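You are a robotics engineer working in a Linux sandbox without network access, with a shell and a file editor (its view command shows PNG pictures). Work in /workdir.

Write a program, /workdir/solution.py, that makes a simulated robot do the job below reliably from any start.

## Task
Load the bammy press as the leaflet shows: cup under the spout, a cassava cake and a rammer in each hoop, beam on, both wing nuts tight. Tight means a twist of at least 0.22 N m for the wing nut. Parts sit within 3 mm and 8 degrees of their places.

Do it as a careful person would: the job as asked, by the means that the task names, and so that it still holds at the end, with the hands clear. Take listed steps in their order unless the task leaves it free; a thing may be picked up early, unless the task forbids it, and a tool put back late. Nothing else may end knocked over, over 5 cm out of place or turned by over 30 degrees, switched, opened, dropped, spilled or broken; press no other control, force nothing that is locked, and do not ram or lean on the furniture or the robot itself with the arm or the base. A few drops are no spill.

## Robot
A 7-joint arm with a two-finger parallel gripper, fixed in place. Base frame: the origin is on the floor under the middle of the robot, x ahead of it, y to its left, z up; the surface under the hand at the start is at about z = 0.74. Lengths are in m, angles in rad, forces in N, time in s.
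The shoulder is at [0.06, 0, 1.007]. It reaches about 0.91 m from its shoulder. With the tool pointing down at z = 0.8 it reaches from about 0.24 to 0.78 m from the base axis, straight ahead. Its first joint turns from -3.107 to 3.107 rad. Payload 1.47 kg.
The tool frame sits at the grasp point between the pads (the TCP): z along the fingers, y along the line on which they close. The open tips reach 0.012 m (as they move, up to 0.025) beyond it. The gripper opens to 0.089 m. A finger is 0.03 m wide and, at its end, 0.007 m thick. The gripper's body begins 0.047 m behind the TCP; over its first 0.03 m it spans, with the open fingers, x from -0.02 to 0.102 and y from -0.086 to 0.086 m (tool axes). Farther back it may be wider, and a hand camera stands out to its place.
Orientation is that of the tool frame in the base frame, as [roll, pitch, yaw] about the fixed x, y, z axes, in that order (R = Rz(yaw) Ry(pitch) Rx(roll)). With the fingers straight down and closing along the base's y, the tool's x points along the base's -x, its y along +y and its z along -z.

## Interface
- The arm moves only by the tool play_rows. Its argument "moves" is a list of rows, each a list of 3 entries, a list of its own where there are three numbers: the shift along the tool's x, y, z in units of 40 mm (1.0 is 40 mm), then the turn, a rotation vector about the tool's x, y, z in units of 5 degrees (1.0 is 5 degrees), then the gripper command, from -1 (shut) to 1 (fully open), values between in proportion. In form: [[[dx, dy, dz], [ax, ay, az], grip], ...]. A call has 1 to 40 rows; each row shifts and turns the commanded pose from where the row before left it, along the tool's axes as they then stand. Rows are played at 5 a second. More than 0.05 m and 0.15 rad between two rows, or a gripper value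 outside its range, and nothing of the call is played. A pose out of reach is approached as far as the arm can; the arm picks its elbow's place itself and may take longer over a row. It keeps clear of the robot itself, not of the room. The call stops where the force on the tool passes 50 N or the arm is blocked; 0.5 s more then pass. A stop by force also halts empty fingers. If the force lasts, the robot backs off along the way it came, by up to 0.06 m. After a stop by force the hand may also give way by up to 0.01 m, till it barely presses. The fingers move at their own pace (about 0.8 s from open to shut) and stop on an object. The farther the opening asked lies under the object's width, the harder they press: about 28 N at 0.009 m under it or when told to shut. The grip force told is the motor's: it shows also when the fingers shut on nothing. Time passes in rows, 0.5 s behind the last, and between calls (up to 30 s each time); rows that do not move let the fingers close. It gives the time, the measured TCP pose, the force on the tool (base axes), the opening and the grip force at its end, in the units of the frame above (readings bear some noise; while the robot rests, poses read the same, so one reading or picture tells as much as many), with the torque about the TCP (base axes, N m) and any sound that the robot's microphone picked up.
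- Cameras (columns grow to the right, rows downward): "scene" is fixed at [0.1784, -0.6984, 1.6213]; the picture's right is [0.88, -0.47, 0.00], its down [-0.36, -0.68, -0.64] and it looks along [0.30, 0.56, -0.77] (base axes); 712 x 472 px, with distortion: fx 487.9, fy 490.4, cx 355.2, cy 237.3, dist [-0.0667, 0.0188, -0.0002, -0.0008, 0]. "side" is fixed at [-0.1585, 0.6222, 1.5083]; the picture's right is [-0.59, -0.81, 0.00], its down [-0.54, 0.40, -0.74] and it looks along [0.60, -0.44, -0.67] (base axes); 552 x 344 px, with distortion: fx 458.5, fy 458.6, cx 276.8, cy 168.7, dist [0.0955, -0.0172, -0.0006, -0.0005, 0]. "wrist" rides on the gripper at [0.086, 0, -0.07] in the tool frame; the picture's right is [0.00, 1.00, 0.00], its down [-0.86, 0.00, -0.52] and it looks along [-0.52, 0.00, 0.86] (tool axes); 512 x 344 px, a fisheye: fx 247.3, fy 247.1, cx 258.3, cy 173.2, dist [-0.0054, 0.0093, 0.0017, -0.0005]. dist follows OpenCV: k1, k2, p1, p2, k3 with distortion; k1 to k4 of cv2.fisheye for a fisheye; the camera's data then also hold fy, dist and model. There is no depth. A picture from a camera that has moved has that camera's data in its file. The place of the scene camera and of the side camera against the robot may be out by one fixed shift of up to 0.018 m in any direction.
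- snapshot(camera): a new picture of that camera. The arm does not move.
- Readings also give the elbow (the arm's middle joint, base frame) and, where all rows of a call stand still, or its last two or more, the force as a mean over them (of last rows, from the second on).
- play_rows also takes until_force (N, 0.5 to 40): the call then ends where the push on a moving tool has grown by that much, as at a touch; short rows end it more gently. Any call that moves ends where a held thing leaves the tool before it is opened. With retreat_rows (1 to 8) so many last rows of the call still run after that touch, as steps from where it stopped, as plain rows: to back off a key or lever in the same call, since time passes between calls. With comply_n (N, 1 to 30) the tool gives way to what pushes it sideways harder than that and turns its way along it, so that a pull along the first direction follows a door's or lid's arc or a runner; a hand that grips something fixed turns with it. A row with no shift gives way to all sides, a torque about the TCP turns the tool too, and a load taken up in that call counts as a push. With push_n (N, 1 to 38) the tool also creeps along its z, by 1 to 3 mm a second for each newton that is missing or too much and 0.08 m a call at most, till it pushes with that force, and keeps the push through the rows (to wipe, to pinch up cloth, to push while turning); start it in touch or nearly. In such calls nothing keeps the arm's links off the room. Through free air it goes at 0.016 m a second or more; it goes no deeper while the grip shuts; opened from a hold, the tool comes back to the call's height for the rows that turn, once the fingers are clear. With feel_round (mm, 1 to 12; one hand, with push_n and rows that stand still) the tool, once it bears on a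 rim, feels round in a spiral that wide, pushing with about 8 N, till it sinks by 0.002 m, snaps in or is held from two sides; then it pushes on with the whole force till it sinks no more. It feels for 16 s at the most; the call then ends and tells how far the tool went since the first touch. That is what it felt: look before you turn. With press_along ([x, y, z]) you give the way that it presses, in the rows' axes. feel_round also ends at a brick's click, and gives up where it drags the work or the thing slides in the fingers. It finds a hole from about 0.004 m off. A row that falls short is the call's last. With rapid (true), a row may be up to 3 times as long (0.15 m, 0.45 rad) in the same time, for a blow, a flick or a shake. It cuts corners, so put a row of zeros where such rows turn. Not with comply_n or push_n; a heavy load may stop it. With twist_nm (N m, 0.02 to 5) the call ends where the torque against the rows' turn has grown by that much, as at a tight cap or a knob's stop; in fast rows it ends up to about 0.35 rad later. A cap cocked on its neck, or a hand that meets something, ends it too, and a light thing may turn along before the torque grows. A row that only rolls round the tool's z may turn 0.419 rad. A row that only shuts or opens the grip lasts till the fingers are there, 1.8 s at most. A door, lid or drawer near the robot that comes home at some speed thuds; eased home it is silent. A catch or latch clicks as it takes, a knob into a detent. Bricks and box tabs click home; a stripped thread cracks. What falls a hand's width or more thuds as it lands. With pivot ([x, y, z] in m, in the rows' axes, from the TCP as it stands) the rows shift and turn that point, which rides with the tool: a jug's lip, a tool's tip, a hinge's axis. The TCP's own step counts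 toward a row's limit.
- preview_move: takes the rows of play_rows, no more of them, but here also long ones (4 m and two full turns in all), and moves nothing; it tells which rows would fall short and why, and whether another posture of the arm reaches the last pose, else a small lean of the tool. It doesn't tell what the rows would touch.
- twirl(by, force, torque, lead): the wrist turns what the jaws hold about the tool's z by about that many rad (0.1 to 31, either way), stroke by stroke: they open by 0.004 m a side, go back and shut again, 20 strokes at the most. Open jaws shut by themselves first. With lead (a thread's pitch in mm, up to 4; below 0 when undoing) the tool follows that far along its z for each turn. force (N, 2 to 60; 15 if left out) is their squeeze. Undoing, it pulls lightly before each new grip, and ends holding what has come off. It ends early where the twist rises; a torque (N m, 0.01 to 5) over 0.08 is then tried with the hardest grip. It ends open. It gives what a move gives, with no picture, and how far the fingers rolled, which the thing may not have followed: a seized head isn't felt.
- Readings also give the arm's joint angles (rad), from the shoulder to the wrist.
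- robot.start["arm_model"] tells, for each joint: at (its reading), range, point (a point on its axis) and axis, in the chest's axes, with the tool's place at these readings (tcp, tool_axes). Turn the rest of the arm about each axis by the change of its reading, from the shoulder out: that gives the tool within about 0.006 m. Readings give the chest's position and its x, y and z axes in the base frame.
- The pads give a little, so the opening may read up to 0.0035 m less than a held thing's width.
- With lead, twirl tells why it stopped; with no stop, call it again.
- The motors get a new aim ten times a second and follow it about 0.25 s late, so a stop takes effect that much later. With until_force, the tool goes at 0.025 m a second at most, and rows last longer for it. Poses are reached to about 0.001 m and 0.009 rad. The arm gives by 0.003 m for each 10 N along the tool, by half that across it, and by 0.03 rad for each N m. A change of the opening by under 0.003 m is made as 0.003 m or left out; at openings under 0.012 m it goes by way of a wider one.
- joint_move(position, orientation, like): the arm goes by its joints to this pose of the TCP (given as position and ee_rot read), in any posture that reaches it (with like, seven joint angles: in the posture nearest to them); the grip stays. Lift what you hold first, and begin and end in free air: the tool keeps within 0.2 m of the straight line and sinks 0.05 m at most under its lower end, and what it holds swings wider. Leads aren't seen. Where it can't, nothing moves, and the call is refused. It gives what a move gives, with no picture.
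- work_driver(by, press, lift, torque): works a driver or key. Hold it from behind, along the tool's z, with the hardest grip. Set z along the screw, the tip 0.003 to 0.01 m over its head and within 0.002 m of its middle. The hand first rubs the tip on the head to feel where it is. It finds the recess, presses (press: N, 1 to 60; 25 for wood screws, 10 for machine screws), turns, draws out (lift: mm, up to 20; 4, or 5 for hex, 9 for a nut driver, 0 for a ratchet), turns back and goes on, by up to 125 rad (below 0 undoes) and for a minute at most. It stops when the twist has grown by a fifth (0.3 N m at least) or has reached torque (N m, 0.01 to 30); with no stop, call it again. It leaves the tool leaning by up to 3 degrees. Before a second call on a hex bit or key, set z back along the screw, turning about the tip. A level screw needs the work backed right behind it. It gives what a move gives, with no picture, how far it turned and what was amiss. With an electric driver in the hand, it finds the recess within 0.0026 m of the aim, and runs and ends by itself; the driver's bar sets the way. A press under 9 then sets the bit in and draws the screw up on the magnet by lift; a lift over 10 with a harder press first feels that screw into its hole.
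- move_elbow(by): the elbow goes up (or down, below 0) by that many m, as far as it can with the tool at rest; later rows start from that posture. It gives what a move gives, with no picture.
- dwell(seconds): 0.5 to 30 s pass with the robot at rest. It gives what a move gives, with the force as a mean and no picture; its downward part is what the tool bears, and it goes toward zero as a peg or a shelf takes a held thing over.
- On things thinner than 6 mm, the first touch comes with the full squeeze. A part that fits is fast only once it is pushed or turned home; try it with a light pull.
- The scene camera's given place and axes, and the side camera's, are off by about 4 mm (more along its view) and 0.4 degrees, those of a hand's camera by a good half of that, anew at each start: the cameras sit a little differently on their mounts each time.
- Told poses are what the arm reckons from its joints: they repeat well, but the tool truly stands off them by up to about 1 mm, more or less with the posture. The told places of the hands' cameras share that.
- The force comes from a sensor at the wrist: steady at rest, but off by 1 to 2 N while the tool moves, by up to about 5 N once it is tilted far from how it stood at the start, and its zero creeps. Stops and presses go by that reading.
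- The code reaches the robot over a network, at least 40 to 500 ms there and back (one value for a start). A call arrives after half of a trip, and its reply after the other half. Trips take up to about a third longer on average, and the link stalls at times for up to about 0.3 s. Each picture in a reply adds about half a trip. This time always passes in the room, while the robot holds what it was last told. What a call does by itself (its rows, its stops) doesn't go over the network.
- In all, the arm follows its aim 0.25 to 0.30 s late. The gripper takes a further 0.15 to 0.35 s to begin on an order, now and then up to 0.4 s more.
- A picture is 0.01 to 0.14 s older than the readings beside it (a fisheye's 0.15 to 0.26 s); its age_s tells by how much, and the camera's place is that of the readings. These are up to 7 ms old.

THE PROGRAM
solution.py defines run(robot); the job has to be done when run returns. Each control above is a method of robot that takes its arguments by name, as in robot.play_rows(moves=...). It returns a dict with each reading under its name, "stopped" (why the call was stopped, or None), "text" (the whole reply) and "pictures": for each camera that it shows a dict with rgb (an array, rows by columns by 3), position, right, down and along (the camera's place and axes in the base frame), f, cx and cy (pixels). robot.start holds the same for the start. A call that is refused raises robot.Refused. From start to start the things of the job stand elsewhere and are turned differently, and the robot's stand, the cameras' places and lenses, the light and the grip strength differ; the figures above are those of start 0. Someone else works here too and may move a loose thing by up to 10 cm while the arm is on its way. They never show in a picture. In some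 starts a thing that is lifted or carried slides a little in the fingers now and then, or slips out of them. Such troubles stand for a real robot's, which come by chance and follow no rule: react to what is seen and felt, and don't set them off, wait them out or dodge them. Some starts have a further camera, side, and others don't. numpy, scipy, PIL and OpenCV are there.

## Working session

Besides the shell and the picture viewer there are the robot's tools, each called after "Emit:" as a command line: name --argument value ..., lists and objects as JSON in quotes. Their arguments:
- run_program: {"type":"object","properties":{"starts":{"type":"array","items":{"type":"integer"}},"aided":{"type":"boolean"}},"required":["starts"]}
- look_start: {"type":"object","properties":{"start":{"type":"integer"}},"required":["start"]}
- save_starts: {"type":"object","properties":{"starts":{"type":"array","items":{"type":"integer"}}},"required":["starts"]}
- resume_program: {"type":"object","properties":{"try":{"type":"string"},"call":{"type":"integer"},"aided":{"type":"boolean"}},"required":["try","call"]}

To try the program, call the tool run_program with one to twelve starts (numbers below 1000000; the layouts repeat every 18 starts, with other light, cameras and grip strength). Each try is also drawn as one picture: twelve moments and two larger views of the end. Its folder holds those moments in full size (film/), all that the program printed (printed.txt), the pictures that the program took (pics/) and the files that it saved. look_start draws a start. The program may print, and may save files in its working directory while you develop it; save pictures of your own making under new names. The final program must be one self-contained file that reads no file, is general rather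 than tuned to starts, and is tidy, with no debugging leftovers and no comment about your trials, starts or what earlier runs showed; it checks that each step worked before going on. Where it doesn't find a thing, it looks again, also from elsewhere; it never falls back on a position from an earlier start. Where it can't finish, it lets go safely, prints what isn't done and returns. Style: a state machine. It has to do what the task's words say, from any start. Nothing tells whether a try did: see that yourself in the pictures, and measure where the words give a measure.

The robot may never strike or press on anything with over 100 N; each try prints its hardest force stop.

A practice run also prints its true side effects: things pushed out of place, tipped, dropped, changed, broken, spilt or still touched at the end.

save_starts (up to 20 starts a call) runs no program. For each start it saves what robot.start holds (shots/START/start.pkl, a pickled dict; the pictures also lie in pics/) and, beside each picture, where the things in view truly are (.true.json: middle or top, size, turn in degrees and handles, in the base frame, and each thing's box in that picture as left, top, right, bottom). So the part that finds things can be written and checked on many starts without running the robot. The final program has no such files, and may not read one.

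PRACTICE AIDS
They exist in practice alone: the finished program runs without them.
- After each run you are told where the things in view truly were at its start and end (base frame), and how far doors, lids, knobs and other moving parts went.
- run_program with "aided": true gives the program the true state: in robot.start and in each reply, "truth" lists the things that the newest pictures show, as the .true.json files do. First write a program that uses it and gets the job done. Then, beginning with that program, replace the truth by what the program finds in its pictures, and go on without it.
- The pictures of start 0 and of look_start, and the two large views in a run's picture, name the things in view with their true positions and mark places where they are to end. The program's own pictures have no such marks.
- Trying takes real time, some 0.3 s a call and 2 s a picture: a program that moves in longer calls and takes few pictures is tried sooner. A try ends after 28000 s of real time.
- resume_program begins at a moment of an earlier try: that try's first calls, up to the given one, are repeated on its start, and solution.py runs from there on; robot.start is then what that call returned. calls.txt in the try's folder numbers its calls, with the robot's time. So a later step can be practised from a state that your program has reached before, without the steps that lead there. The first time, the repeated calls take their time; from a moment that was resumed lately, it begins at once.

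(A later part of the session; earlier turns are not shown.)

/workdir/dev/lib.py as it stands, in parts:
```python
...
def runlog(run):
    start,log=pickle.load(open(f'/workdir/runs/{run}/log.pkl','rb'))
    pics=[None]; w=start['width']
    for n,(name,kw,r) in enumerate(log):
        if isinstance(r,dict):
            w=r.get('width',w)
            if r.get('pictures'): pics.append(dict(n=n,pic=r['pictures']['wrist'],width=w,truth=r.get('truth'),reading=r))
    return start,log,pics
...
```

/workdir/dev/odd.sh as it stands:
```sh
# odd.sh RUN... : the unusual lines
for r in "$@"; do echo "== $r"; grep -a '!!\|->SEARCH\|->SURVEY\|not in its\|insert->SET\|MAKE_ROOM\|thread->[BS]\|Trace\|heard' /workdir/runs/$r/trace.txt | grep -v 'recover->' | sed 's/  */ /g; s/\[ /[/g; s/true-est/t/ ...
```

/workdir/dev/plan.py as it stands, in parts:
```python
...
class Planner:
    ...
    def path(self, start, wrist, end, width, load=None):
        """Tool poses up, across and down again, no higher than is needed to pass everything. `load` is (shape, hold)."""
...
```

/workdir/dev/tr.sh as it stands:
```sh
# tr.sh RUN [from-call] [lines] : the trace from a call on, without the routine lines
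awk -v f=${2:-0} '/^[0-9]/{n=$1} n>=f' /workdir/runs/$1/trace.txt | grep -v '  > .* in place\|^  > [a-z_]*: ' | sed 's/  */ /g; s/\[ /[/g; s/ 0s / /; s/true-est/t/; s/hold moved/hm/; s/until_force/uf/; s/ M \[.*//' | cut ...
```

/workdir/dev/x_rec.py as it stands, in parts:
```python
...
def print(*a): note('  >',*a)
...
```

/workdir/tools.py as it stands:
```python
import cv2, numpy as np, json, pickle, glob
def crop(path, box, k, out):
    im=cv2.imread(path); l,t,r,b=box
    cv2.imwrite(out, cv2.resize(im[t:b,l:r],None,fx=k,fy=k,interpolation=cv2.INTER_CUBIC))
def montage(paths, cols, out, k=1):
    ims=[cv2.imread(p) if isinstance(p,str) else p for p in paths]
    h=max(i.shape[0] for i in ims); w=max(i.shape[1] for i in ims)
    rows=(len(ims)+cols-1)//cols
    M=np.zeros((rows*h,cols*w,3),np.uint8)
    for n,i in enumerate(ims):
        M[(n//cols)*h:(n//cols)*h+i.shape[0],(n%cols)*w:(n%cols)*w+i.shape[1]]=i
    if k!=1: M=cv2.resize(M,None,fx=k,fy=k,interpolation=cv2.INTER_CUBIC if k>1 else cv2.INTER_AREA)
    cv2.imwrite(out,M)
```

Emit:
run_program --starts '[0,1,2,3,4,10,11,12,13,15,16,17]' --aided true

```text
start 0: the program ran to its end; ended at 1433 s after 730 calls; force stops 0; side effects: none; picture: runs/020_start0/film.png
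truly, at the start (base frame, m): enamel drip cup middle [0.65, -0.112, 0.76], turned -14.0 degrees; drain board middle [0.375, 0.154, 0.749], turned 83.0 degrees; press beam middle [0.342, -0.28, 0.75], turned -85.0 degrees; steel hoop middle [0.635, 0.082, 0.758], turned 93.0 degrees; cassava cake middle [0.355, 0.454, 0.75], turned 116.0 degrees; wooden rammer middle [0.314, -0.038, 0.758], turned -180.0 degrees; steel hoop middle [0.471, 0.543, 0.758], turned 100.0 degrees; cassava cake middle [0.651, 0.33, 0.75], turned 82.0 degrees; wooden rammer middle [0.648, -0.427, 0.758], turned 45.0 degrees; steel hoop middle [0.51, 0.219, 0.758], turned -159.0 degrees; cassava cake middle [0.546, 0.388, 0.754], turned 27.0 degrees; wooden rammer middle [0.552, -0.496, 0.758], turned 163.0 degrees; wing nut middle [0.438, -0.374, 0.749], turned 147.0 degrees; wing nut middle [0.569, -0.335, 0.749], turned 147.0 degrees
truly, at the end (base frame, m): enamel drip cup middle [0.481, 0.0, 0.772], turned 1.0 degrees; drain board middle [0.531, -0.001, 0.807], turned -90.0 degrees; press beam middle [0.545, 0.0, 0.879], turned 90.0 degrees; steel hoop middle [0.545, 0.0, 0.83], turned 108.0 degrees; cassava cake middle [0.547, -0.07, 0.822], turned 11.0 degrees; wooden rammer middle [0.546, 0.0, 0.85], turned -164.0 degrees; steel hoop middle [0.547, -0.071, 0.83], turned 96.0 degrees; cassava cake middle [0.545, 0.001, 0.822], turned 58.0 degrees; wooden rammer middle [0.546, 0.069, 0.85], turned 106.0 degrees; steel hoop middle [0.546, 0.069, 0.83], turned 177.0 degrees; cassava cake middle [0.547, 0.069, 0.822], turned 29.0 degrees; wooden rammer middle [0.547, -0.071, 0.85], turned 178.0 degrees; wing nut middle [0.545, -0.125, 0.9], turned -161.0 degrees; wing nut middle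 [0.545, 0.125, 0.9], turned -141.0 degrees; leaflet middle [0.796, 0.038, 0.873], turned -89.0 degrees
['  > the press is loaded']

start 1: the program ran to its end; ended at 1293 s after 631 calls; force stops 0; side effects: none; picture: runs/020_start1/film.png
truly, at the start (base frame, m): enamel drip cup middle [0.572, -0.177, 0.76], turned 170.0 degrees; drain board middle [0.264, 0.21, 0.749], turned -84.0 degrees; press beam middle [0.31, -0.163, 0.75], turned -85.0 degrees; steel hoop middle [0.441, 0.314, 0.758], turned -41.0 degrees; cassava cake middle [0.483, 0.553, 0.75], turned -172.0 degrees; wooden rammer middle [0.608, -0.086, 0.758], turned -4.0 degrees; steel hoop middle [0.556, 0.363, 0.758], turned -27.0 degrees; cassava cake middle [0.246, 0.427, 0.75], turned 80.0 degrees; wooden rammer middle [0.416, -0.19, 0.758], turned 46.0 degrees; steel hoop middle [0.366, 0.203, 0.758], turned -169.0 degrees; cassava cake middle [0.324, 0.567, 0.75], turned -68.0 degrees; wooden rammer middle [0.575, -0.288, 0.758], turned 178.0 degrees; wing nut middle [0.672, -0.284, 0.749], turned -104.0 degrees; wing nut middle [0.673, -0.375, 0.749], turned -135.0 degrees; leaflet middle [0.77, -0.029, 0.873], turned -92.0 degrees
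truly, at the end (base frame, m): enamel drip cup middle [0.431, 0.05, 0.772], turned -175.0 degrees; drain board middle [0.48, 0.051, 0.807], turned -90.0 degrees; press beam middle [0.495, 0.05, 0.879], turned 90.0 degrees; steel hoop middle [0.495, 0.122, 0.83], turned -146.0 degrees; cassava cake middle [0.494, 0.122, 0.822], turned -167.0 degrees; wooden rammer middle [0.496, 0.051, 0.85], turned 11.0 degrees; steel hoop middle [0.495, -0.019, 0.83], turned -117.0 degrees; cassava cake middle [0.495, 0.052, 0.822], turned 18.0 degrees; wooden rammer middle [0.495, 0.121, 0.85], turned 107.0 degrees; steel hoop middle [0.495, 0.051, 0.83], turned 11.0 degrees; cassava cake middle [0.496, -0.018, 0.822], turned -166.0 degrees; wooden rammer middle [0.496, -0.019, 0.85], turned 177.0 degrees; wing nut middle [0.495, 0.175, 0.9], turned -131.0 degrees; wing nut middle [0.495, -0.075, 0.9], turned -163.0 degrees; leaflet middle [0.77, -0.029, 0.873], turned -92.0 degrees
['  > the press is loaded']

start 2: the program ran to its end; ended at 1317 s after 635 calls; force stops 0; side effects: none; picture: runs/020_start2/film.png
truly, at the start (base frame, m): enamel drip cup middle [0.392, 0.206, 0.76], turned -89.0 degrees; drain board middle [0.225, 0.345, 0.749], turned -47.0 degrees; press beam middle [0.676, 0.196, 0.75], turned -131.0 degrees; steel hoop middle [0.305, 0.608, 0.758], turned -86.0 degrees; cassava cake middle [0.013, 0.558, 0.75], turned 163.0 degrees; wooden rammer middle [0.486, 0.004, 0.758], turned -58.0 degrees; steel hoop middle [0.469, 0.563, 0.758], turned -144.0 degrees; cassava cake middle [0.19, 0.501, 0.75], turned -47.0 degrees; wooden rammer middle [0.69, 0.048, 0.758], turned -131.0 degrees; steel hoop middle [0.108, 0.509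, 0.758], turned 44.0 degrees; cassava cake middle [0.101, 0.775, 0.75], turned 29.0 degrees; wooden rammer middle [0.5, 0.113, 0.758], turned 148.0 degrees; wing nut middle [0.751, 0.149, 0.749], turned -60.0 degrees; wing nut middle [0.584, 0.418, 0.749], turned 107.0 degrees; green cutting mat middle [0.141, 0.651, 0.742], turned -45.0 degrees
truly, at the end (base frame, m): enamel drip cup middle [0.41, 0.34, 0.772], turned -74.0 degrees; drain board middle [0.446, 0.375, 0.807], turned -45.0 degrees; press beam middle [0.457, 0.385, 0.879], turned -45.0 degrees; steel hoop middle [0.407, 0.435, 0.83], turned -176.0 degrees; cassava cake middle [0.406, 0.435, 0.822], turned 169.0 degrees; wooden rammer middle [0.407, 0.435, 0.85], turned 17.0 degrees; steel hoop middle [0.456, 0.386, 0.83], turned -146.0 degrees; cassava cake middle [0.456, 0.386, 0.822], turned -83.0 degrees; wooden rammer middle [0.507, 0.336, 0.85], turned -114.0 degrees; steel hoop middle [0.506, 0.336, 0.83], turned 59.0 degrees; cassava cake middle [0.506, 0.336, 0.822], turned -21.0 degrees; wooden rammer middle [0.456, 0.386, 0.85], turned 178.0 degrees; wing nut middle [0.544, 0.297, 0.9], turned -117.0 degrees; wing nut middle [0.368, 0.474, 0.9], turned -79.0 degrees; leaflet middle [0.657, 0.583, 0.873], turned -46.0 degrees
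['  > the press is loaded']

start 3: the program ran to its end; ended at 1272 s after 730 calls; force stops 0; side effects: none; picture: runs/020_start3/film.png
truly, at the start (base frame, m): enamel drip cup middle [0.734, -0.102, 0.76], turned -82.0 degrees; drain board middle [0.412, 0.158, 0.749], turned -97.0 degrees; press beam middle [0.399, -0.21, 0.75], turned -88.0 degrees; steel hoop middle [0.429, 0.522, 0.758], turned 138.0 degrees; cassava cake middle [0.606, 0.526, 0.75], turned 69.0 degrees; wooden rammer middle [0.329, -0.216, 0.758], turned -106.0 degrees; steel hoop middle [0.38, 0.407, 0.758], turned 6.0 degrees; cassava cake middle [0.661, 0.24, 0.75], turned -153.0 degrees; wooden rammer middle [0.76, -0.44, 0.758], turned 1.0 degrees; steel hoop middle [0.527, 0.236, 0.758], turned 42.0 degrees; cassava cake middle [0.723, 0.433, 0.75], turned 105.0 degrees; wooden rammer middle [0.647, -0.328, 0.758], turned 84.0 degrees; wing nut middle [0.475, -0.104, 0.749], turned 116.0 degrees; wing nut middle [0.498, -0.347, 0.749], turned -110.0 degrees
truly, at the end (base frame, m): enamel drip cup middle [0.532, 0.001, 0.772], turned -51.0 degrees; drain board middle [0.58, 0.0, 0.807], turned -90.0 degrees; press beam middle [0.595, 0.001, 0.879], turned -90.0 degrees; steel hoop middle [0.595, -0.07, 0.83], turned 138.0 degrees; cassava cake middle [0.595, -0.069, 0.822], turned 10.0 degrees; wooden rammer middle [0.594, 0.072, 0.85], turned -30.0 degrees; steel hoop middle [0.594, 0.071, 0.83], turned 23.0 degrees; cassava cake middle [0.596, 0.0, 0.822], turned -170.0 degrees; wooden rammer middle [0.596, -0.069, 0.85], turned 50.0 degrees; steel hoop middle [0.595, 0.001, 0.83], turned 57.0 degrees; cassava cake middle [0.594, 0.071,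 0.822], turned 100.0 degrees; wooden rammer middle [0.596, 0.002, 0.85], turned 115.0 degrees; wing nut middle [0.475, -0.104, 0.749], turned 116.0 degrees; wing nut middle [0.498, -0.347, 0.749], turned -110.0 degrees
['  > not done: wing nut, wing nut']

start 4: the program ran to its end; ended at 1346 s after 641 calls; force stops 0; side effects: none; picture: runs/020_start4/film.png
truly, at the start (base frame, m): enamel drip cup middle [0.521, -0.333, 0.76], turned 115.0 degrees; drain board middle [0.269, 0.115, 0.749], turned -114.0 degrees; press beam middle [0.319, -0.248, 0.75], turned 113.0 degrees; steel hoop middle [0.265, 0.346, 0.758], turned -109.0 degrees; cassava cake middle [0.428, 0.324, 0.752], turned 148.0 degrees; wooden rammer middle [0.414, -0.515, 0.758], turned 78.0 degrees; steel hoop middle [0.593, 0.099, 0.758], turned 32.0 degrees; cassava cake middle [0.441, 0.207, 0.75], turned 171.0 degrees; wooden rammer middle [0.653, -0.409, 0.758], turned -104.0 degrees; steel hoop middle [0.528, 0.214, 0.758], turned 69.0 degrees; cassava cake middle [0.658, 0.289, 0.75], turned -139.0 degrees; wooden rammer middle [0.617, -0.282, 0.758], turned 93.0 degrees; wing nut middle [0.622, -0.133, 0.749], turned 57.0 degrees; wing nut middle [0.542, -0.441, 0.749], turned 81.0 degrees
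truly, at the end (base frame, m): enamel drip cup middle [0.431, -0.05, 0.772], turned 145.0 degrees; drain board middle [0.481, -0.05, 0.807], turned -90.0 degrees; press beam middle [0.495, -0.05, 0.879], turned 90.0 degrees; steel hoop middle [0.497, -0.12, 0.83], turned 131.0 degrees; cassava cake middle [0.497, -0.12, 0.822], turned 75.0 degrees; wooden rammer middle [0.497, -0.121, 0.85], turned 108.0 degrees; steel hoop middle [0.497, -0.05, 0.83], turned 32.0 degrees; cassava cake middle [0.497, -0.05, 0.822], turned 147.0 degrees; wooden rammer middle [0.497, 0.021, 0.85], turned -45.0 degrees; steel hoop middle [0.496, 0.021, 0.83], turned -21.0 degrees; cassava cake middle [0.497, 0.021, 0.822], turned -124.0 degrees; wooden rammer middle [0.498, -0.05, 0.85], turned 123.0 degrees; wing nut middle [0.495, 0.075, 0.9], turned -150.0 degrees; wing nut middle [0.495, -0.175, 0.9], turned -179.0 degrees; leaflet middle [0.769, -0.124, 0.873], turned -89.0 degrees
['  > the press is loaded']

start 10: the program ran to its end; ended at 1321 s after 645 calls; force stops 0; side effects: none; picture: runs/020_start10/film.png
truly, at the start (base frame, m): enamel drip cup middle [0.284, -0.614, 0.76], turned 172.0 degrees; drain board middle [0.357, -0.121, 0.749], turned -135.0 degrees; press beam middle [0.07, -0.579, 0.75], turned -118.0 degrees; steel hoop middle [0.64, -0.312, 0.758], turned -110.0 degrees; cassava cake middle [0.754, -0.312, 0.75], turned 46.0 degrees; wooden rammer middle [0.099, -0.383, 0.758], turned -3.0 degrees; steel hoop middle [0.516, 0.073, 0.758], turned -158.0 degrees; cassava cake middle [0.745, -0.226, 0.75], turned 57.0 degrees; wooden rammer middle [0.176, -0.275, 0.758], turned 53.0 degrees; steel hoop middle [0.549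, -0.243, 0.758], turned 98.0 degrees; cassava cake middle [0.591, 0.109, 0.75], turned 52.0 degrees; wooden rammer middle [0.016, -0.412, 0.758], turned 105.0 degrees; wing nut middle [0.28, -0.706, 0.749], turned 126.0 degrees; wing nut middle [0.242, -0.752, 0.749], turned -66.0 degrees; leaflet middle [0.601, -0.579, 0.873], turned -132.0 degrees
truly, at the end (base frame, m): enamel drip cup middle [0.34, -0.341, 0.772], turned -158.0 degrees; drain board middle [0.375, -0.376, 0.807], turned -135.0 degrees; press beam middle [0.385, -0.387, 0.879], turned -135.0 degrees; steel hoop middle [0.435, -0.338, 0.83], turned 176.0 degrees; cassava cake middle [0.384, -0.387, 0.822], turned 38.0 degrees; wooden rammer middle [0.435, -0.338, 0.85], turned 72.0 degrees; steel hoop middle [0.335, -0.437, 0.83], turned 90.0 degrees; cassava cake middle [0.434, -0.338, 0.822], turned 74.0 degrees; wooden rammer middle [0.384, -0.387, 0.85], turned 68.0 degrees; steel hoop middle [0.385, -0.387, 0.83], turned 9.0 degrees; cassava cake middle [0.336, -0.438, 0.822], turned -43.0 degrees; wooden rammer middle [0.335, -0.438, 0.85], turned 120.0 degrees; wing nut middle [0.474, -0.297, 0.9], turned 172.0 degrees; wing nut middle [0.297, -0.474, 0.9], turned 137.0 degrees; leaflet middle [0.601, -0.579, 0.873], turned -132.0 degrees
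['  > the press is loaded']

start 11: the program ran to its end; ended at 1337 s after 729 calls; force stops 0; side effects: bammy cake1 broken; picture: runs/020_start11/film.png
truly, at the start (base frame, m): enamel drip cup middle [0.67, -0.164, 0.76], turned -136.0 degrees; drain board middle [0.359, 0.138, 0.749], turned 88.0 degrees; press beam middle [0.355, -0.395, 0.75], turned 94.0 degrees; steel hoop middle [0.49, 0.162, 0.758], turned -8.0 degrees; cassava cake middle [0.529, 0.487, 0.75], turned -144.0 degrees; wooden rammer middle [0.367, -0.118, 0.758], turned -45.0 degrees; steel hoop middle [0.346, 0.439, 0.758], turned 123.0 degrees; cassava cake middle [0.671, 0.203, 0.75], turned -31.0 degrees; wooden rammer middle [0.624, -0.518, 0.758], turned -84.0 degrees; steel hoop middle [0.655, 0.284, 0.758], turned 115.0 degrees; cassava cake middle [0.487, 0.232, 0.75], turned 92.0 degrees; wooden rammer middle [0.636, -0.315, 0.758], turned 8.0 degrees; wing nut middle [0.726, -0.367, 0.749], turned -60.0 degrees; wing nut middle [0.479, -0.313, 0.749], turned 47.0 degrees
truly, at the end (base frame, m): enamel drip cup middle [0.481, -0.05, 0.772], turned -121.0 degrees; drain board middle [0.531, -0.049, 0.807], turned -90.0 degrees; press beam middle [0.545, -0.05, 0.879], turned 90.0 degrees; steel hoop middle [0.545, -0.048, 0.83], turned -99.0 degrees; cassava cake middle [0.546, -0.118, 0.822], turned 123.0 degrees; wooden rammer middle [0.546, -0.048, 0.85], turned -31.0 degrees; steel hoop middle [0.546, -0.118, 0.83], turned 124.0 degrees; cassava cake middle [0.545, -0.049, 0.822], turned -46.0 degrees; wooden rammer middle [0.546, -0.118, 0.85], turned -68.0 degrees; steel hoop middle [0.546, 0.021, 0.83], turned 41.0 degrees; cassava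 cake middle [0.547, 0.02, 0.822], turned 103.0 degrees; wooden rammer middle [0.547, 0.02, 0.85], turned 67.0 degrees; wing nut middle [0.545, -0.175, 0.9], turned -176.0 degrees; wing nut middle [0.545, 0.075, 0.9], turned -136.0 degrees
['  > the press is loaded']

start 12: the program ran to its end; ended at 1744 s after 740 calls; force stops 1, the hardest at 50 N; side effects: none; picture: runs/020_start12/film.png
truly, at the start (base frame, m): enamel drip cup middle [0.015, -0.687, 0.76], turned -25.0 degrees; drain board middle [0.418, -0.115, 0.749], turned 28.0 degrees; press beam middle [0.091, -0.444, 0.75], turned -135.0 degrees; steel hoop middle [0.568, -0.451, 0.758], turned -178.0 degrees; cassava cake middle [0.637, -0.272, 0.75], turned -64.0 degrees; wooden rammer middle [0.132, -0.51, 0.758], turned -71.0 degrees; steel hoop middle [0.424, -0.563, 0.758], turned 176.0 degrees; cassava cake middle [0.546, -0.308, 0.75], turned -122.0 degrees; wooden rammer middle [0.186, -0.43, 0.758], turned 141.0 degrees; steel hoop middle [0.611, -0.017, 0.758], turned 22.0 degrees; cassava cake middle [0.785, -0.169, 0.753], turned 101.0 degrees; wooden rammer middle [0.315, -0.692, 0.758], turned -115.0 degrees; wing nut middle [0.084, -0.639, 0.749], turned -94.0 degrees; wing nut middle [0.142, -0.735, 0.749], turned -5.0 degrees
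truly, at the end (base frame, m): enamel drip cup middle [0.34, -0.411, 0.772], turned 24.0 degrees; drain board middle [0.376, -0.447, 0.807], turned -135.0 degrees; press beam middle [0.385, -0.457, 0.879], turned -135.0 degrees; steel hoop middle [0.436, -0.408, 0.83], turned 77.0 degrees; cassava cake middle [0.436, -0.408, 0.822], turned -49.0 degrees; wooden rammer middle [0.336, -0.507, 0.85], turned -70.0 degrees; steel hoop middle [0.386, -0.457, 0.83], turned 177.0 degrees; cassava cake middle [0.385, -0.458, 0.822], turned 126.0 degrees; wooden rammer middle [0.386, -0.458, 0.85], turned 155.0 degrees; steel hoop middle [0.337, -0.507, 0.83], turned -84.0 degrees; cassava cake middle [0.337, -0.507, 0.822], turned 11.0 degrees; wooden rammer middle [0.436, -0.408, 0.85], turned -22.0 degrees; wing nut middle [0.474, -0.368, 0.902], turned -114.0 degrees; wing nut middle [0.085, -0.568, 0.751], turned 3.0 degrees; leaflet middle [0.561, -0.676, 0.873], turned -133.0 degrees
['  > not done: wing nut, wing nut']

start 13: the program ran to its end; ended at 1576 s after 773 calls; force stops 0; side effects: none; picture: runs/020_start13/film.png
truly, at the start (base frame, m): enamel drip cup middle [0.453, 0.204, 0.76], turned -52.0 degrees; drain board middle [0.263, 0.325, 0.749], turned -39.0 degrees; press beam middle [0.47, 0.039, 0.75], turned 122.0 degrees; steel hoop middle [0.301, 0.449, 0.758], turned -28.0 degrees; cassava cake middle [0.269, 0.176, 0.75], turned 43.0 degrees; wooden rammer middle [0.695, 0.305, 0.758], turned 29.0 degrees; steel hoop middle [0.229, 0.691, 0.758], turned 42.0 degrees; cassava cake middle [0.141, 0.649, 0.75], turned -30.0 degrees; wooden rammer middle [0.735, 0.178, 0.758], turned -117.0 degrees; steel hoop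 middle [0.411, 0.539, 0.758], turned 174.0 degrees; cassava cake middle [0.18, 0.54, 0.752], turned 54.0 degrees; wooden rammer middle [0.867, -0.038, 0.758], turned 169.0 degrees; wing nut middle [0.581, 0.067, 0.749], turned -42.0 degrees; wing nut middle [0.763, 0.249, 0.749], turned 131.0 degrees; green cutting mat middle [0.284, 0.597, 0.742], turned -63.0 degrees
truly, at the end (base frame, m): enamel drip cup middle [0.482, 0.27, 0.772], turned -52.0 degrees; drain board middle [0.517, 0.305, 0.807], turned -45.0 degrees; press beam middle [0.527, 0.316, 0.879], turned 135.0 degrees; steel hoop middle [0.477, 0.366, 0.83], turned -102.0 degrees; cassava cake middle [0.526, 0.316, 0.822], turned 26.0 degrees; wooden rammer middle [0.528, 0.316, 0.85], turned 42.0 degrees; steel hoop middle [0.577, 0.267, 0.83], turned -49.0 degrees; cassava cake middle [0.576, 0.267, 0.822], turned -115.0 degrees; wooden rammer middle [0.477, 0.366, 0.85], turned -117.0 degrees; steel hoop middle [0.527, 0.316, 0.83], turned 160.0 degrees; cassava cake middle [0.477, 0.366, 0.822], turned -22.0 degrees; wooden rammer middle [0.576, 0.267, 0.85], turned -175.0 degrees; wing nut middle [0.615, 0.226, 0.9], turned -133.0 degrees; wing nut middle [0.438, 0.403, 0.9], turned 87.0 degrees; leaflet middle [0.674, 0.554, 0.873], turned -45.0 degrees
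['  > the press is loaded']

start 15: the program ran to its end; ended at 669 s after 357 calls; force stops 0; side effects: bammy cake2 broken; bammy cake3 broken; picture: runs/020_start15/film.png
truly, at the start (base frame, m): enamel drip cup middle [0.356, -0.216, 0.76], turned -119.0 degrees; drain board middle [0.37, 0.251, 0.749], turned 90.0 degrees; press beam middle [0.42, -0.441, 0.75], turned -81.0 degrees; steel hoop middle [0.736, 0.269, 0.758], turned -88.0 degrees; cassava cake middle [0.503, 0.496, 0.753], turned 42.0 degrees; wooden rammer middle [0.436, -0.184, 0.758], turned -67.0 degrees; steel hoop middle [0.609, 0.246, 0.758], turned -13.0 degrees; cassava cake middle [0.733, 0.17, 0.75], turned -125.0 degrees; wooden rammer middle [0.657, -0.293, 0.758], turned 60.0 degrees; steel hoop middle [0.506, 0.234, 0.758], turned -55.0 degrees; cassava cake middle [0.657, 0.35, 0.75], turned 68.0 degrees; wooden rammer middle [0.417, -0.095, 0.758], turned 124.0 degrees; wing nut middle [0.655, -0.219, 0.749], turned -169.0 degrees; wing nut middle [0.602, -0.392, 0.749], turned 100.0 degrees; green cutting mat middle [0.576, 0.457, 0.742], turned -88.0 degrees
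truly, at the end (base frame, m): enamel drip cup middle [0.531, 0.0, 0.772], turned -89.0 degrees; drain board middle [0.582, 0.0, 0.807], turned -90.0 degrees; press beam middle [0.42, -0.441, 0.75], turned -81.0 degrees; steel hoop middle [0.597, -0.07, 0.83], turned -162.0 degrees; cassava cake middle [0.503, 0.496, 0.753], turned 42.0 degrees; wooden rammer middle [0.436, -0.184, 0.758], turned -67.0 degrees; steel hoop middle [0.596, -0.001, 0.83], turned -73.0 degrees; cassava cake middle [0.596, -0.001, 0.822], turned 164.0 degrees; wooden rammer middle [0.657, -0.293, 0.758], turned 60.0 degrees; steel hoop middle [0.597, 0.07, 0.83], turned -130.0 degrees; cassava cake middle [0.656, 0.348, 0.75], turned 58.0 degrees; wooden rammer middle [0.417, -0.095, 0.758], turned 124.0 degrees; wing nut middle [0.655, -0.219, 0.749], turned -169.0 degrees; wing nut middle [0.602, -0.392, 0.749], turned 100.0 degrees; leaflet middle [0.88, 0.02, 0.873], turned -89.0 degrees
['  > not done: cake, cake, rammer, rammer, rammer, beam, wing nut, wing nut']

start 16: the program ran to its end; ended at 1512 s after 804 calls; force stops 0; side effects: bammy cake1 broken; picture: runs/020_start16/film.png
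truly, at the start (base frame, m): enamel drip cup middle [0.627, -0.33, 0.76], turned -124.0 degrees; drain board middle [0.348, 0.021, 0.749], turned -76.0 degrees; press beam middle [0.321, -0.359, 0.75], turned 89.0 degrees; steel hoop middle [0.606, 0.418, 0.758], turned -42.0 degrees; cassava cake middle [0.521, 0.212, 0.75], turned 30.0 degrees; wooden rammer middle [0.639, -0.122, 0.758], turned 78.0 degrees; steel hoop middle [0.641, 0.08, 0.758], turned 91.0 degrees; cassava cake middle [0.52, 0.14, 0.75], turned -169.0 degrees; wooden rammer middle [0.637, -0.452, 0.758], turned 151.0 degrees; steel hoop middle [0.738, 0.263, 0.758], turned 4.0 degrees; cassava cake middle [0.304, 0.393, 0.75], turned 128.0 degrees; wooden rammer middle [0.459, -0.354, 0.758], turned 156.0 degrees; wing nut middle [0.557, -0.454, 0.749], turned -71.0 degrees; wing nut middle [0.406, -0.188, 0.749], turned -166.0 degrees
truly, at the end (base frame, m): enamel drip cup middle [0.481, -0.099, 0.772], turned -94.0 degrees; drain board middle [0.531, -0.099, 0.807], turned -90.0 degrees; press beam middle [0.546, -0.1, 0.879], turned -90.0 degrees; steel hoop middle [0.546, -0.168, 0.83], turned -13.0 degrees; cassava cake middle [0.545, -0.028, 0.822], turned -45.0 degrees; wooden rammer middle [0.546, -0.099, 0.85], turned 78.0 degrees; steel hoop middle [0.545, -0.098, 0.83], turned 76.0 degrees; cassava cake middle [0.546, -0.098, 0.822], turned 43.0 degrees; wooden rammer middle [0.546, -0.168, 0.85], turned 163.0 degrees; steel hoop middle [0.545, -0.029, 0.83], turned -71.0 degrees; cassava cake middle [0.545, -0.168, 0.822], turned 17.0 degrees; wooden rammer middle [0.545, -0.029, 0.85], turned 170.0 degrees; wing nut middle [0.545, -0.225, 0.9], turned -13.0 degrees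; wing nut middle [0.545, 0.025, 0.9], turned -149.0 degrees
['  > the press is loaded']

start 17: the program ran to its end; ended at 633 s after 356 calls; force stops 0; side effects: bammy cake3 on the floor; bammy cake3 broken; picture: runs/020_start17/film.png
truly, at the start (base frame, m): enamel drip cup middle [0.589, -0.201, 0.76], turned -98.0 degrees; drain board middle [0.324, 0.361, 0.749], turned 100.0 degrees; press beam middle [0.332, -0.168, 0.75], turned -91.0 degrees; steel hoop middle [0.509, 0.575, 0.758], turned 15.0 degrees; cassava cake middle [0.496, 0.298, 0.75], turned 67.0 degrees; wooden rammer middle [0.679, -0.174, 0.758], turned 39.0 degrees; steel hoop middle [0.419, -0.041, 0.758], turned -65.0 degrees; cassava cake middle [0.778, 0.475, 0.75], turned -100.0 degrees; wooden rammer middle [0.44, -0.206, 0.758], turned -137.0 degrees; steel hoop middle [0.641, 0.273, 0.758], turned 143.0 degrees; cassava cake middle [0.565, 0.348, 0.75], turned 98.0 degrees; wooden rammer middle [0.622, -0.313, 0.758], turned -22.0 degrees; wing nut middle [0.514, -0.267, 0.749], turned -109.0 degrees; wing nut middle [0.282, -0.171, 0.749], turned 83.0 degrees
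truly, at the end (base frame, m): enamel drip cup middle [0.481, 0.05, 0.772], turned -83.0 degrees; drain board middle [0.53, 0.049, 0.807], turned -90.0 degrees; press beam middle [0.332, -0.168, 0.75], turned -91.0 degrees; steel hoop middle [0.544, -0.021, 0.83], turned -90.0 degrees; cassava cake middle [0.545, 0.048, 0.822], turned 22.0 degrees; wooden rammer middle [0.679, -0.174, 0.758], turned 39.0 degrees; steel hoop middle [0.545, 0.049, 0.83], turned -65.0 degrees; cassava cake middle [0.519, 0.348, 0.75], turned -85.0 degrees; wooden rammer middle [0.44, -0.206, 0.758], turned -137.0 degrees; steel hoop middle [0.545, 0.119, 0.83], turned 173.0 degrees; cassava cake middle [-0.232, -0.451, 0.01], turned -177.0 degrees; wooden rammer middle [0.622, -0.313, 0.758], turned -22.0 degrees; wing nut middle [0.514, -0.267, 0.749], turned -109.0 degrees; wing nut middle [0.282, -0.171, 0.749], turned 83.0 degrees
['  > not done: cake, cake, rammer, rammer, rammer, beam, wing nut, wing nut']
```

```bash
cd /workdir/dev; N=12 sh odd.sh 020_start3 020_start11 020_start12 020_start15 020_start16 020_start17; N=5 sh odd.sh 020_start0 020_start13 020_start10 020_start1 020_start2 020_start4
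```

```text
== 020_start3
384 p77 approach->MAKE_ROOM 1s wing nut [475.4 -104.4 749.3] tilt 90 sc 0.67 | t [0.5 0.7 -0.8] tilt 90
384 p77 make_room !! no way to take the wing nut
389 p78 approach->MAKE_ROOM 1s wing nut [475.3 -104.4 749.3] tilt 90 sc 0.64 | t [0.6 0.7 -0.8] tilt 90
389 p78 make_room !! no way to take the wing nut
428 p90 approach->MAKE_ROOM 1s wing nut [475.3 -104.3 749.3] tilt 90 sc 0.53 | t [0.6 0.4 -0.8] tilt 90
428 p90 make_room !! no way to take the wing nut
433 p91 approach->MAKE_ROOM 1s wing nut [475.5 -104.3 749.3] tilt 90 sc 0.65 | t [0.4 0.4 -0.8] tilt 90
433 p91 make_room !! no way to take the wing nut
471 p103 approach->MAKE_ROOM 1s wing nut [475.5 -104.5 749.3] tilt 90 sc 0.63 | t [0.4 0.5 -0.9] tilt 90
471 p103 make_room !! no way to take the wing nut
476 p104 approach->MAKE_ROOM 1s wing nut [475.5 -104.4 749.3] tilt 90 sc 0.64 | t [0.5 0.4 -0.9] tilt 90
476 p104 make_room !! no way to take the wing nut
== 020_start11
85 p25 approach->SEARCH 0s drain board [344.9 140.3 748.7] tilt 0 sc 0.53 | t [-20. 95.7 -0.4] tilt 0 style (0, 1) cost 
208 p51 take !! the fingers missed the cake
246 p56 take !! the fingers missed the cake
284 p61 take !! the fingers missed the cake
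298 p63 take !! the fingers missed the cake
== 020_start12
166 p41 take !! stopped in row 4: the held thing left the tool; the commanded pose is now the measured one
453 p89 start_thread->SET_ASIDE 0s 
456 p89 set_aside !! stopped in row 4: the force on the tool passed its limit at 50 N (the readings are from after the s
460 p92 search->SURVEY 1s wing nut [469.3 -367.4 919.5] tilt 1 sc 0.00 | t [3.4 -1. -13. ] tilt 0
541 p110 take !! the wing nut is not in the hand as it should be
573 p115 set_aside !! stopped in row 5: the held thing left the tool; the commanded pose is now the measured one
640 p126 start_thread->BRING 0s 
649 p127 start_thread->SET_ASIDE 0s 
680 p132 start_thread->BRING 0s 
689 p133 start_thread->SET_ASIDE 0s 
716 p137 start_thread->BRING 0s 
728 p139 start_thread->SET_ASIDE 0s 
== 020_start15
191 p46 take !! the fingers missed the cake
208 p48 take !! the fingers missed the cake
257 p61 take !! the fingers missed the cake
272 p63 take !! the fingers missed the cake
347 p79 take !! the fingers missed the cake
351 p79 recover !! stopped in row 5: the held thing left the tool; the commanded pose is now the measured one
== 020_start16
159 p49 insert->SET_ASIDE 1s 
295 p64 take !! the fingers missed the cake
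624 p104 start_thread->SET_ASIDE 0s 
 ! {'heard': 'thud'}
645 p107 bring !! stopped in row 21: the held thing left the tool; the commanded pose is now the measured one
== 020_start17
221 p49 take !! the fingers missed the cake
236 p51 take !! stopped in row 4: the held thing left the tool; the commanded pose is now the measured one
264 p56 take !! the fingers missed the cake
279 p58 take !! the fingers missed the cake
 ! {'heard': 'thud'}
346 p73 take !! the fingers missed the cake
350 p73 recover !! stopped in row 5: the held thing left the tool; the commanded pose is now the measured one
== 020_start0
59 p20 approach->SEARCH 2s cup [648.9 -111. 759. ] tilt 0 sc 0.84 | t [-24.1 -77.4 0.5] tilt 0 style (0, 0) cost 0.6 dir
 ! {'heard': 'thud'}
168 p42 bring !! stopped in row 10: the held thing left the tool; the commanded pose is now the measured one
190 p47 take !! stopped in row 4: the held thing left the tool; the commanded pose is now the measured one
 ! {'heard': 'thud'}
== 020_start13
124 p32 bring !! stopped in row 5: the held thing left the tool; the commanded pose is now the measured one
195 p47 take !! stopped in row 4: the held thing left the tool; the commanded pose is now the measured one
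 ! {'heard': 'thud'}
489 p95 bring !! stopped in row 14: the held thing left the tool; the commanded pose is now the measured one
== 020_start10
== 020_start1
== 020_start2
113 p31 approach->SEARCH 1s hoop [468.7 564.7 757.7] tilt 0 sc 0.67 | t [-74.1 28.9 -0.2] tilt 0 style (0, 0) cost 0.2 d
== 020_start4
```

```bash
cd /workdir/dev; python3 - <<'E'
from lib import *
for s in (0,1,2,3,4,10,11,12,13,15,16,17):
    start,log,pics=runlog(f'020_start{s}'); out=[]
    for n,(name,kw,r) in enumerate(log):
        if name=='play_rows' and len(kw['moves'])==1 and isinstance(r,dict):
            o=(kw['moves'][0][2]+1)/2*0.089
            if 0.03<o<0.0375 and not any(kw['moves'][0][0]): out.append('%d:%.0f/%.1f/%.1f'%(n,o*1000,r['width']*1000,r['finger_force']))
    print(s,*out)
E
sh tr.sh 020_start11 195 28
```

```text
0 268:36/36.9/3.1 293:36/36.9/2.5 294:33/34.8/5.5 318:36/36.9/2.7 353:32/32.5/0.1 379:32/32.5/0.0 404:32/32.5/0.1
1 199:36/37.2/2.1 200:33/35.3/4.9 224:36/36.9/2.8 249:36/37.2/2.3 250:33/34.7/5.0 285:32/32.5/0.0 310:32/32.5/0.1 335:32/32.5/0.0
2 210:36/37.1/2.2 211:33/34.3/4.8 235:36/36.7/2.8 259:36/36.7/3.2 293:32/31.6/0.0 319:32/32.3/0.0 345:32/31.6/0.1
3 189:36/36.7/2.1 190:33/34.8/4.2 214:36/36.7/2.2 215:33/34.8/4.5 240:36/37.3/2.3 241:33/35.1/5.3 276:32/32.4/0.1 302:32/32.4/0.1 344:32/32.4/0.1
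4 196:36/37.3/2.7 221:36/36.8/2.2 222:33/34.5/4.8 248:36/37.3/2.6 249:33/35.2/4.8 284:32/32.4/0.2 309:32/32.4/0.0 335:32/32.4/0.0
10 195:36/36.7/2.6 196:33/34.3/5.0 220:36/37.2/2.8 244:36/36.7/2.9 279:32/32.4/0.1 306:32/32.4/0.1 333:32/32.4/0.1
11 211:36/35.3/15.3 225:36/35.3/3.5 249:36/33.3/17.4 263:36/36.1/3.9 287:36/31.9/15.6 301:36/36.4/0.3 302:36/36.4/1.2 303:33/30.8/21.1 351:36/35.6/0.6 352:33/32.8/1.9 387:32/32.5/0.1 412:32/32.5/0.1 437:32/32.5/0.1
12 220:36/36.6/2.5 221:33/34.8/4.8 246:36/36.6/2.2 247:33/34.4/5.0 273:36/36.6/2.6 274:33/34.4/4.8 310:32/32.6/0.0 353:32/32.6/0.1 378:32/32.6/0.2
13 250:36/37.2/2.8 276:36/37.2/2.7 301:36/36.8/2.6 302:33/34.8/4.7 336:32/32.4/0.1 361:32/32.4/0.1 402:32/32.4/0.0
15 194:36/37.1/1.9 195:36/40.0/1.8 196:33/35.5/6.9 197:33/35.8/0.0 211:36/35.8/1.0 212:33/29.1/14.8 260:36/36.5/0.7 261:33/31.4/21.0 275:36/35.8/0.9 276:33/30.4/18.8 325:36/35.8/0.5 326:33/33.3/3.1 350:36/34.6/19.4
16 273:36/36.8/3.6 298:36/45.6/0.0 299:36/37.1/2.3 300:33/36.0/7.4 301:33/34.7/0.1 315:36/34.7/2.9 341:36/37.1/2.8 376:32/32.3/0.0 401:32/32.3/0.0 426:32/32.3/0.1
17 200:36/36.7/2.7 224:36/36.7/2.4 225:33/29.0/14.1 239:36/36.0/0.6 240:33/34.3/1.3 241:33/33.3/2.4 267:36/36.0/0.5 268:33/29.7/17.1 282:36/36.0/0.3 283:33/30.8/19.7 330:36/38.5/0.8 331:36/45.1/0.0 332:33/37.4/10.2 333:33/34.3/5.5 349:36/33.3/18.4
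198 p49 verify->CHOOSE hoop [546.6 -117. 829.3] tilt 0 sc 0.82 | t [-0.4 0.2 0.2] tilt 0 off goal [0.5 -0.1 0. ]
202 p50 locate->APPROACH cake [671.1 205.2 749.2] tilt 0 sc 0.74 | t [0.1 -1. 0.3] tilt 0
205 p51 approach->TAKE 2s cake [671.1 205. 749.2] tilt 0 sc 0.75 | t [0.1 -0.8 0.3] tilt 0 style (0, 0) cost 0.0 direct True
208 p51 take !! the fingers missed the cake
212 p51 recover->LOCATE 
215 p52 locate->APPROACH cake [671.3 205. 749.2] tilt 0 sc 0.75 | t [-0.1 -0.8 0.3] tilt 0
219 p53 approach->TAKE 2s cake [671.2 205.1 749.2] tilt 0 sc 0.70 | t [-0. -0.9 0.2] tilt 0 style (0, 0) cost 0.0 direct True
222 p53 take->BRING w 0.0353 f 3.6
228 p53 insert->LEVEL 
232 p53 level->VERIFY 
236 p54 verify->CHOOSE cake [545.3 -46.8 821.3] tilt 0 sc 0.00 | t [-0.2 -1. 0.1] tilt 0 off goal [0. 0. 0.]
240 p55 locate->APPROACH cake [487.6 233.7 749.2] tilt 0 sc 0.81 | t [-0.4 -0.5 0.2] tilt 0
243 p56 approach->TAKE 2s cake [487.3 233.9 749.2] tilt 0 sc 0.75 | t [-0.1 -0.7 0.2] tilt 0 style (0, 0) cost 0.0 direct True
246 p56 take !! the fingers missed the cake
250 p56 recover->LOCATE 
253 p57 locate->APPROACH cake [487.4 233.8 749.2] tilt 0 sc 0.78 | t [-0.2 -0.6 0.2] tilt 0
257 p58 approach->TAKE 2s cake [487.2 233.6 749.2] tilt 0 sc 0.70 | t [-0. -0.5 0.2] tilt 0 style (0, 0) cost 0.0 direct True
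260 p58 take->BRING w 0.0361 f 2.4
266 p58 insert->LEVEL 
270 p58 level->VERIFY 
274 p59 verify->CHOOSE cake [546.5 22.2 821.2] tilt 0 sc 0.00 | t [0.7 -1.1 0.1] tilt 0 off goal [0. 0. 0.]
278 p60 locate->APPROACH cake [529.4 488.3 749.2] tilt 0 sc 0.66 | t [-0.3 -0.1 0.2] tilt 0
281 p61 approach->TAKE 2s cake [529.4 488.2 749.2] tilt 0 sc 0.67 | t [-0.3 -0. 0.2] tilt 0 style (0, 0) cost 0.0 direct True
284 p61 take !! the fingers missed the cake
288 p61 recover->LOCATE 
291 p62 locate->APPROACH cake [530.2 488. 749.2] tilt 0 sc 0.75 | t [-1.1 0.2 0.2] tilt 0
295 p63 approach->TAKE 1s cake [530.3 488. 749.2] tilt 0 sc 0.64 | t [-1.2 0.2 0.2] tilt 0 style (0, 0) cost 0.0 direct True
298 p63 take !! the fingers missed the cake
```

```bash
cd /workdir/dev; python3 - <<'E'
from lib import *
def dump(run,a,b):
    start,log,pics=runlog(run); print(run)
    for n in range(a,b):
        name,kw,r=log[n]
        if 'position' not in r: continue
        print(n,name[:5],len(kw.get('moves',[])),'%.1f'%((kw['moves'][0][2]+1)/2*89) if 'moves' in kw else '',r['clock'],r['position'],'w',r['width'],'ff',r['finger_force'],'F',r['wrist_force'],r.get('stopped'))
dump('020_start11',208,214); dump('020_start11',222,227)
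dump('020_start15',191,199)
dump('020_start17',221,227)
import glob
for d in sorted(glob.glob('/workdir/runs/019_*')):
    start,log,pics=runlog(os.path.basename(d)); out=[]
    for n,(name,kw,r) in enumerate(log):
        if name=='play_rows' and len(kw['moves'])==1 and isinstance(r,dict):
            o=(kw['moves'][0][2]+1)/2*0.089
            if 0.0325<o<0.0375 and not any(kw['moves'][0][0]): out.append('%.0f/%.1f/%.1f'%(o*1000,r['width']*1000,r['finger_force']))
    print(d[-7:],*out[:10])
E
```

```text
020_start11
208 play_ 1 55.0 389.0 [0.6701, 0.2041, 0.8184] w 0.0549 ff 0.0 F [0.3, -0.1, -0.3] None
209 play_ 1 55.0 389.9 [0.6708, 0.2036, 0.8184] w 0.0549 ff 0.1 F [0.3, -0.2, -0.5] None
210 play_ 12 55.0 392.9 [0.6705, 0.2032, 0.774] w 0.0549 ff 0.0 F [0.0, 0.3, -0.2] None
211 play_ 1 36.0 394.1 [0.6703, 0.2033, 0.7739] w 0.0353 ff 15.3 F [0.3, 0.3, 0.4] None
212 dwell 0  395.2 [0.6699, 0.2032, 0.7732] w 0.0367 ff 6.1 F [-0.1, 0.5, -0.5] None
213 play_ 1 56.0 396.6 [0.6699, 0.2035, 0.7742] w 0.0557 ff 0.0 F [0.2, 0.4, -0.2] None
020_start11
222 play_ 1 55.0 410.9 [0.6713, 0.2043, 0.8193] w 0.0549 ff 0.0 F [0.1, 0.2, -0.1] None
223 play_ 1 55.0 411.8 [0.6713, 0.2043, 0.8193] w 0.0549 ff 0.0 F [0.2, 0.5, -0.2] None
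224 play_ 12 55.0 414.8 [0.6712, 0.2035, 0.7727] w 0.0549 ff 0.0 F [-0.1, 0.2, 0.0] None
225 play_ 1 36.0 416.2 [0.6712, 0.2035, 0.7731] w 0.0353 ff 3.5 F [-0.3, 0.3, 0.9] None
226 play_ 4 36.0 417.6 [0.6713, 0.2042, 0.8179] w 0.0353 ff 3.6 F [0.1, 0.1, -0.6] None
020_start15
191 play_ 1 55.0 372.2 [0.7335, 0.1697, 0.8183] w 0.0547 ff 0.1 F [0.1, 0.4, -0.1] None
192 play_ 1 55.0 373.2 [0.7335, 0.1697, 0.8183] w 0.0547 ff 0.1 F [0.1, 0.4, -0.1] None
193 play_ 12 55.0 376.3 [0.7328, 0.1694, 0.7739] w 0.0547 ff 0.0 F [0.2, 0.2, 0.3] None
194 play_ 1 36.0 378.6 [0.7329, 0.1693, 0.7738] w 0.0371 ff 1.9 F [0.2, 0.3, 0.1] stopped in row 1: the held thing left the tool; the commanded pose is now the measured one
195 play_ 1 36.0 379.6 [0.7329, 0.1693, 0.7739] w 0.04 ff 1.8 F [0.3, 0.4, 0.0] stopped in row 1: the held thing left the tool; the commanded pose is now the measured one
196 play_ 1 33.0 381.3 [0.7326, 0.1692, 0.774] w 0.0355 ff 6.9 F [0.3, 0.2, 0.1] stopped in row 1: the held thing left the tool; the commanded pose is now the measured one
197 play_ 1 33.0 382.8 [0.7327, 0.1692, 0.7743] w 0.0358 ff 0.0 F [0.4, 0.3, 0.1] stopped in row 1: the held thing left the tool; the commanded pose is now the measured one
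198 dwell 0  384.0 [0.7325, 0.1692, 0.7748] w 0.0333 ff 3.1 F [0.4, 0.3, 0.5] None
020_start17
221 play_ 1 55.0 402.0 [0.5641, 0.3475, 0.8183] w 0.0549 ff 0.1 F [-0.6, 0.3, 0.0] None
222 play_ 1 55.0 402.8 [0.5641, 0.3475, 0.8183] w 0.0549 ff 0.1 F [-0.7, 0.4, 0.0] None
223 play_ 12 55.0 405.8 [0.5643, 0.3476, 0.7743] w 0.0549 ff 0.0 F [-1.2, 0.2, 0.1] None
224 play_ 1 36.0 407.0 [0.5645, 0.3473, 0.7745] w 0.0367 ff 2.4 F [-0.7, 0.1, 0.9] None
225 play_ 1 33.0 409.0 [0.5649, 0.3476, 0.7748] w 0.029 ff 14.1 F [-1.3, -0.5, 2.9] None
226 dwell 0  410.1 [0.5642, 0.347, 0.7742] w 0.0325 ff 11.5 F [-0.9, 0.1, 0.5] None
_start0 36/37.2/3.6 36/36.9/2.6 33/34.8/5.0 36/36.9/2.6 33/34.8/4.7 36/36.9/2.1 33/34.3/4.9
start10 36/36.7/2.1 33/34.8/4.7 36/37.2/2.4 33/34.8/5.2 36/36.7/2.5 33/34.8/5.3 36/37.2/2.6 33/34.8/4.1 36/36.7/3.0 36/36.7/2.1
start11
start12 36/37.4/2.6 33/34.8/5.5 36/36.3/2.1 36/36.3/2.2 33/34.4/5.3 36/36.3/2.3 33/34.4/4.6
start13 36/37.2/2.5 33/35.2/4.8 36/37.2/3.1 36/36.8/2.1 33/34.8/4.3 36/36.8/2.3 33/35.6/4.5 36/37.2/2.9 37/36.8/0.0 37/36.8/0.1
start14 36/36.7/2.6 33/34.7/5.0 36/35.7/0.0 33/32.9/0.0 36/36.7/2.6 33/34.7/5.4 36/36.7/2.6 33/35.3/3.9 36/37.1/2.5 33/35.3/4.5
_start4 36/37.3/2.6 33/34.7/5.2 36/36.8/2.6 33/34.5/4.5 36/36.8/2.3 33/34.7/5.1 37/36.1/0.1 37/36.3/0.1
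_start5 36/36.8/2.4 33/34.8/4.9 36/36.8/2.4 33/34.8/4.8 36/37.2/2.3 33/35.2/5.0 36/37.2/3.1
_start6 36/37.2/2.5 33/34.4/5.3 36/37.2/2.0 33/34.4/5.6 36/37.2/2.6 33/34.7/4.9 36/37.2/1.6 33/34.4/5.4 36/37.2/2.7 36/36.7/2.9
_start7 36/37.2/2.2 33/35.2/4.5 36/36.9/2.2 33/35.2/4.4 36/37.2/2.4 33/34.4/4.2 37/36.9/0.0 37/36.5/0.1 37/35.9/0.0 37/36.5/0.1
_start8 36/37.1/1.9 33/34.9/5.6 36/37.1/3.0 36/37.1/3.2 36/36.7/2.4 33/34.6/5.2 36/36.7/2.3 33/34.6/5.5 36/36.7/2.4 33/34.6/5.5
_start9 36/37.2/2.6 33/35.2/4.8 36/37.2/2.2 33/35.6/4.1 36/37.2/2.4 33/35.6/4.2
```

```bash
cd /workdir/dev; python3 - <<'E'
from lib import *
for s in (0,1,2,3,4,10,12,13,11,15,16,17):
    start,log,pics=runlog(f'020_start{s}'); F=[];D=[];E=[];prev=start;po=0.089
    for n,(name,kw,r) in enumerate(log):
        if isinstance(r,str) or 'clock' not in r: continue
        if name=='dwell': D.append(r['clock']-prev['clock'])
        if name=='play_rows' and len(kw['moves'])==1 and not any(kw['moves'][0][0]) and not any(kw['moves'][0][1]):
            o=(kw['moves'][0][2]+1)/2*0.089
            if o==0 and r['width']>0.02: F.append(r['finger_force'])
            if o>0.03 and r['finger_force']<0.5 and abs(o-po)>0.004 and o<0.088: E.append(np.sign(o-po)*(r['width']-o)*1000)
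            po=o
        prev=r
    print(s,'rigid',np.round(np.percentile(F,[0,50,100]),1),'dwell',np.round(np.median(D),2),'overshoot',np.round(np.percentile(E,[0,25,50,75,100]),1))
print({k:v for k,v in start.items() if k not in('pictures','truth','arm_model','text')}); print(start['text'][:1500])
E
```

```text
0 rigid [27.3 27.9 28.3] dwell 1.1 overshoot [-0.7 -0.4 -0.1  0.3  0.7]
1 rigid [27.3 27.6 28.3] dwell 1.2 overshoot [-0.6 -0.4  0.1  0.3  0.7]
2 rigid [21.4 21.9 22.2] dwell 1.3 overshoot [-0.7 -0.2  0.1  0.4  0.6]
3 rigid [27.1 27.6 28.5] dwell 1.2 overshoot [-0.7 -0.2  0.2  0.4  0.6]
4 rigid [27.4 27.8 28.2] dwell 1.3 overshoot [-0.7 -0.3  0.3  0.4  0.7]
10 rigid [27.4 27.7 28.2] dwell 1.3 overshoot [-0.4 -0.3  0.   0.4  0.6]
12 rigid [27.3 27.8 28.4] dwell 1.5 overshoot [-0.6  0.1  0.2  0.4  0.6]
13 rigid [27.1 27.6 28.7] dwell 1.3 overshoot [-0.6 -0.2  0.2  0.4  0.6]
11 rigid [27.3 27.9 28.7] dwell 1.1 overshoot [-0.6 -0.3 -0.   0.3  0.7]
15 rigid [27.4 27.6 28.2] dwell 1.2 overshoot [-0.6 -0.1  0.3  0.3  0.6]
16 rigid [27.2 27.8 28.4] dwell 1.1 overshoot [-9.6 -0.   0.3  0.3  0.6]
17 rigid [27.4 27.6 28.1] dwell 1.0 overshoot [-0.7 -0.3  0.1  0.1  0.7]
{'stopped': None, 'clock': 0.0, 'position': [0.4375, -0.0831, 1.0735], 'ee_rot': [3.14, 0.0, -3.141], 'wrist_force': [0.0, 0.0, 0.0], 'torque': [0.0, 0.0, 0.0], 'width': 0.0889, 'finger_force': 0.1, 'joint angles': [-1.641, -0.777, 0.967, 2.007, 0.618, 1.632, 2.347], 'elbow': [0.116, 0.1811, 1.2371], 'chest position': [-0.0, -0.0, 1.0072], 'chest axes': [[1.0, 0.0004, 0.0], [-0.0004, 1.0, 0.0], [0.0, 0.0, 1.0]]}
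clock: 0.0
position: [0.4375, -0.0831, 1.0735]
ee_rot: [3.14, 0.0, -3.141]
wrist_force: [0.0, 0.0, 0.0]
torque: [0.0, 0.0, 0.0]
width: 0.0889
finger_force: 0.1
joint angles: [-1.641, -0.777, 0.967, 2.007, 0.618, 1.632, 2.347]
elbow: [0.116, 0.1811, 1.2371]
chest position: [-0.0, -0.0, 1.0072]
chest axes: [[1.0, 0.0004, 0.0], [-0.0004, 1.0, 0.0], [0.0, 0.0, 1.0]]
```

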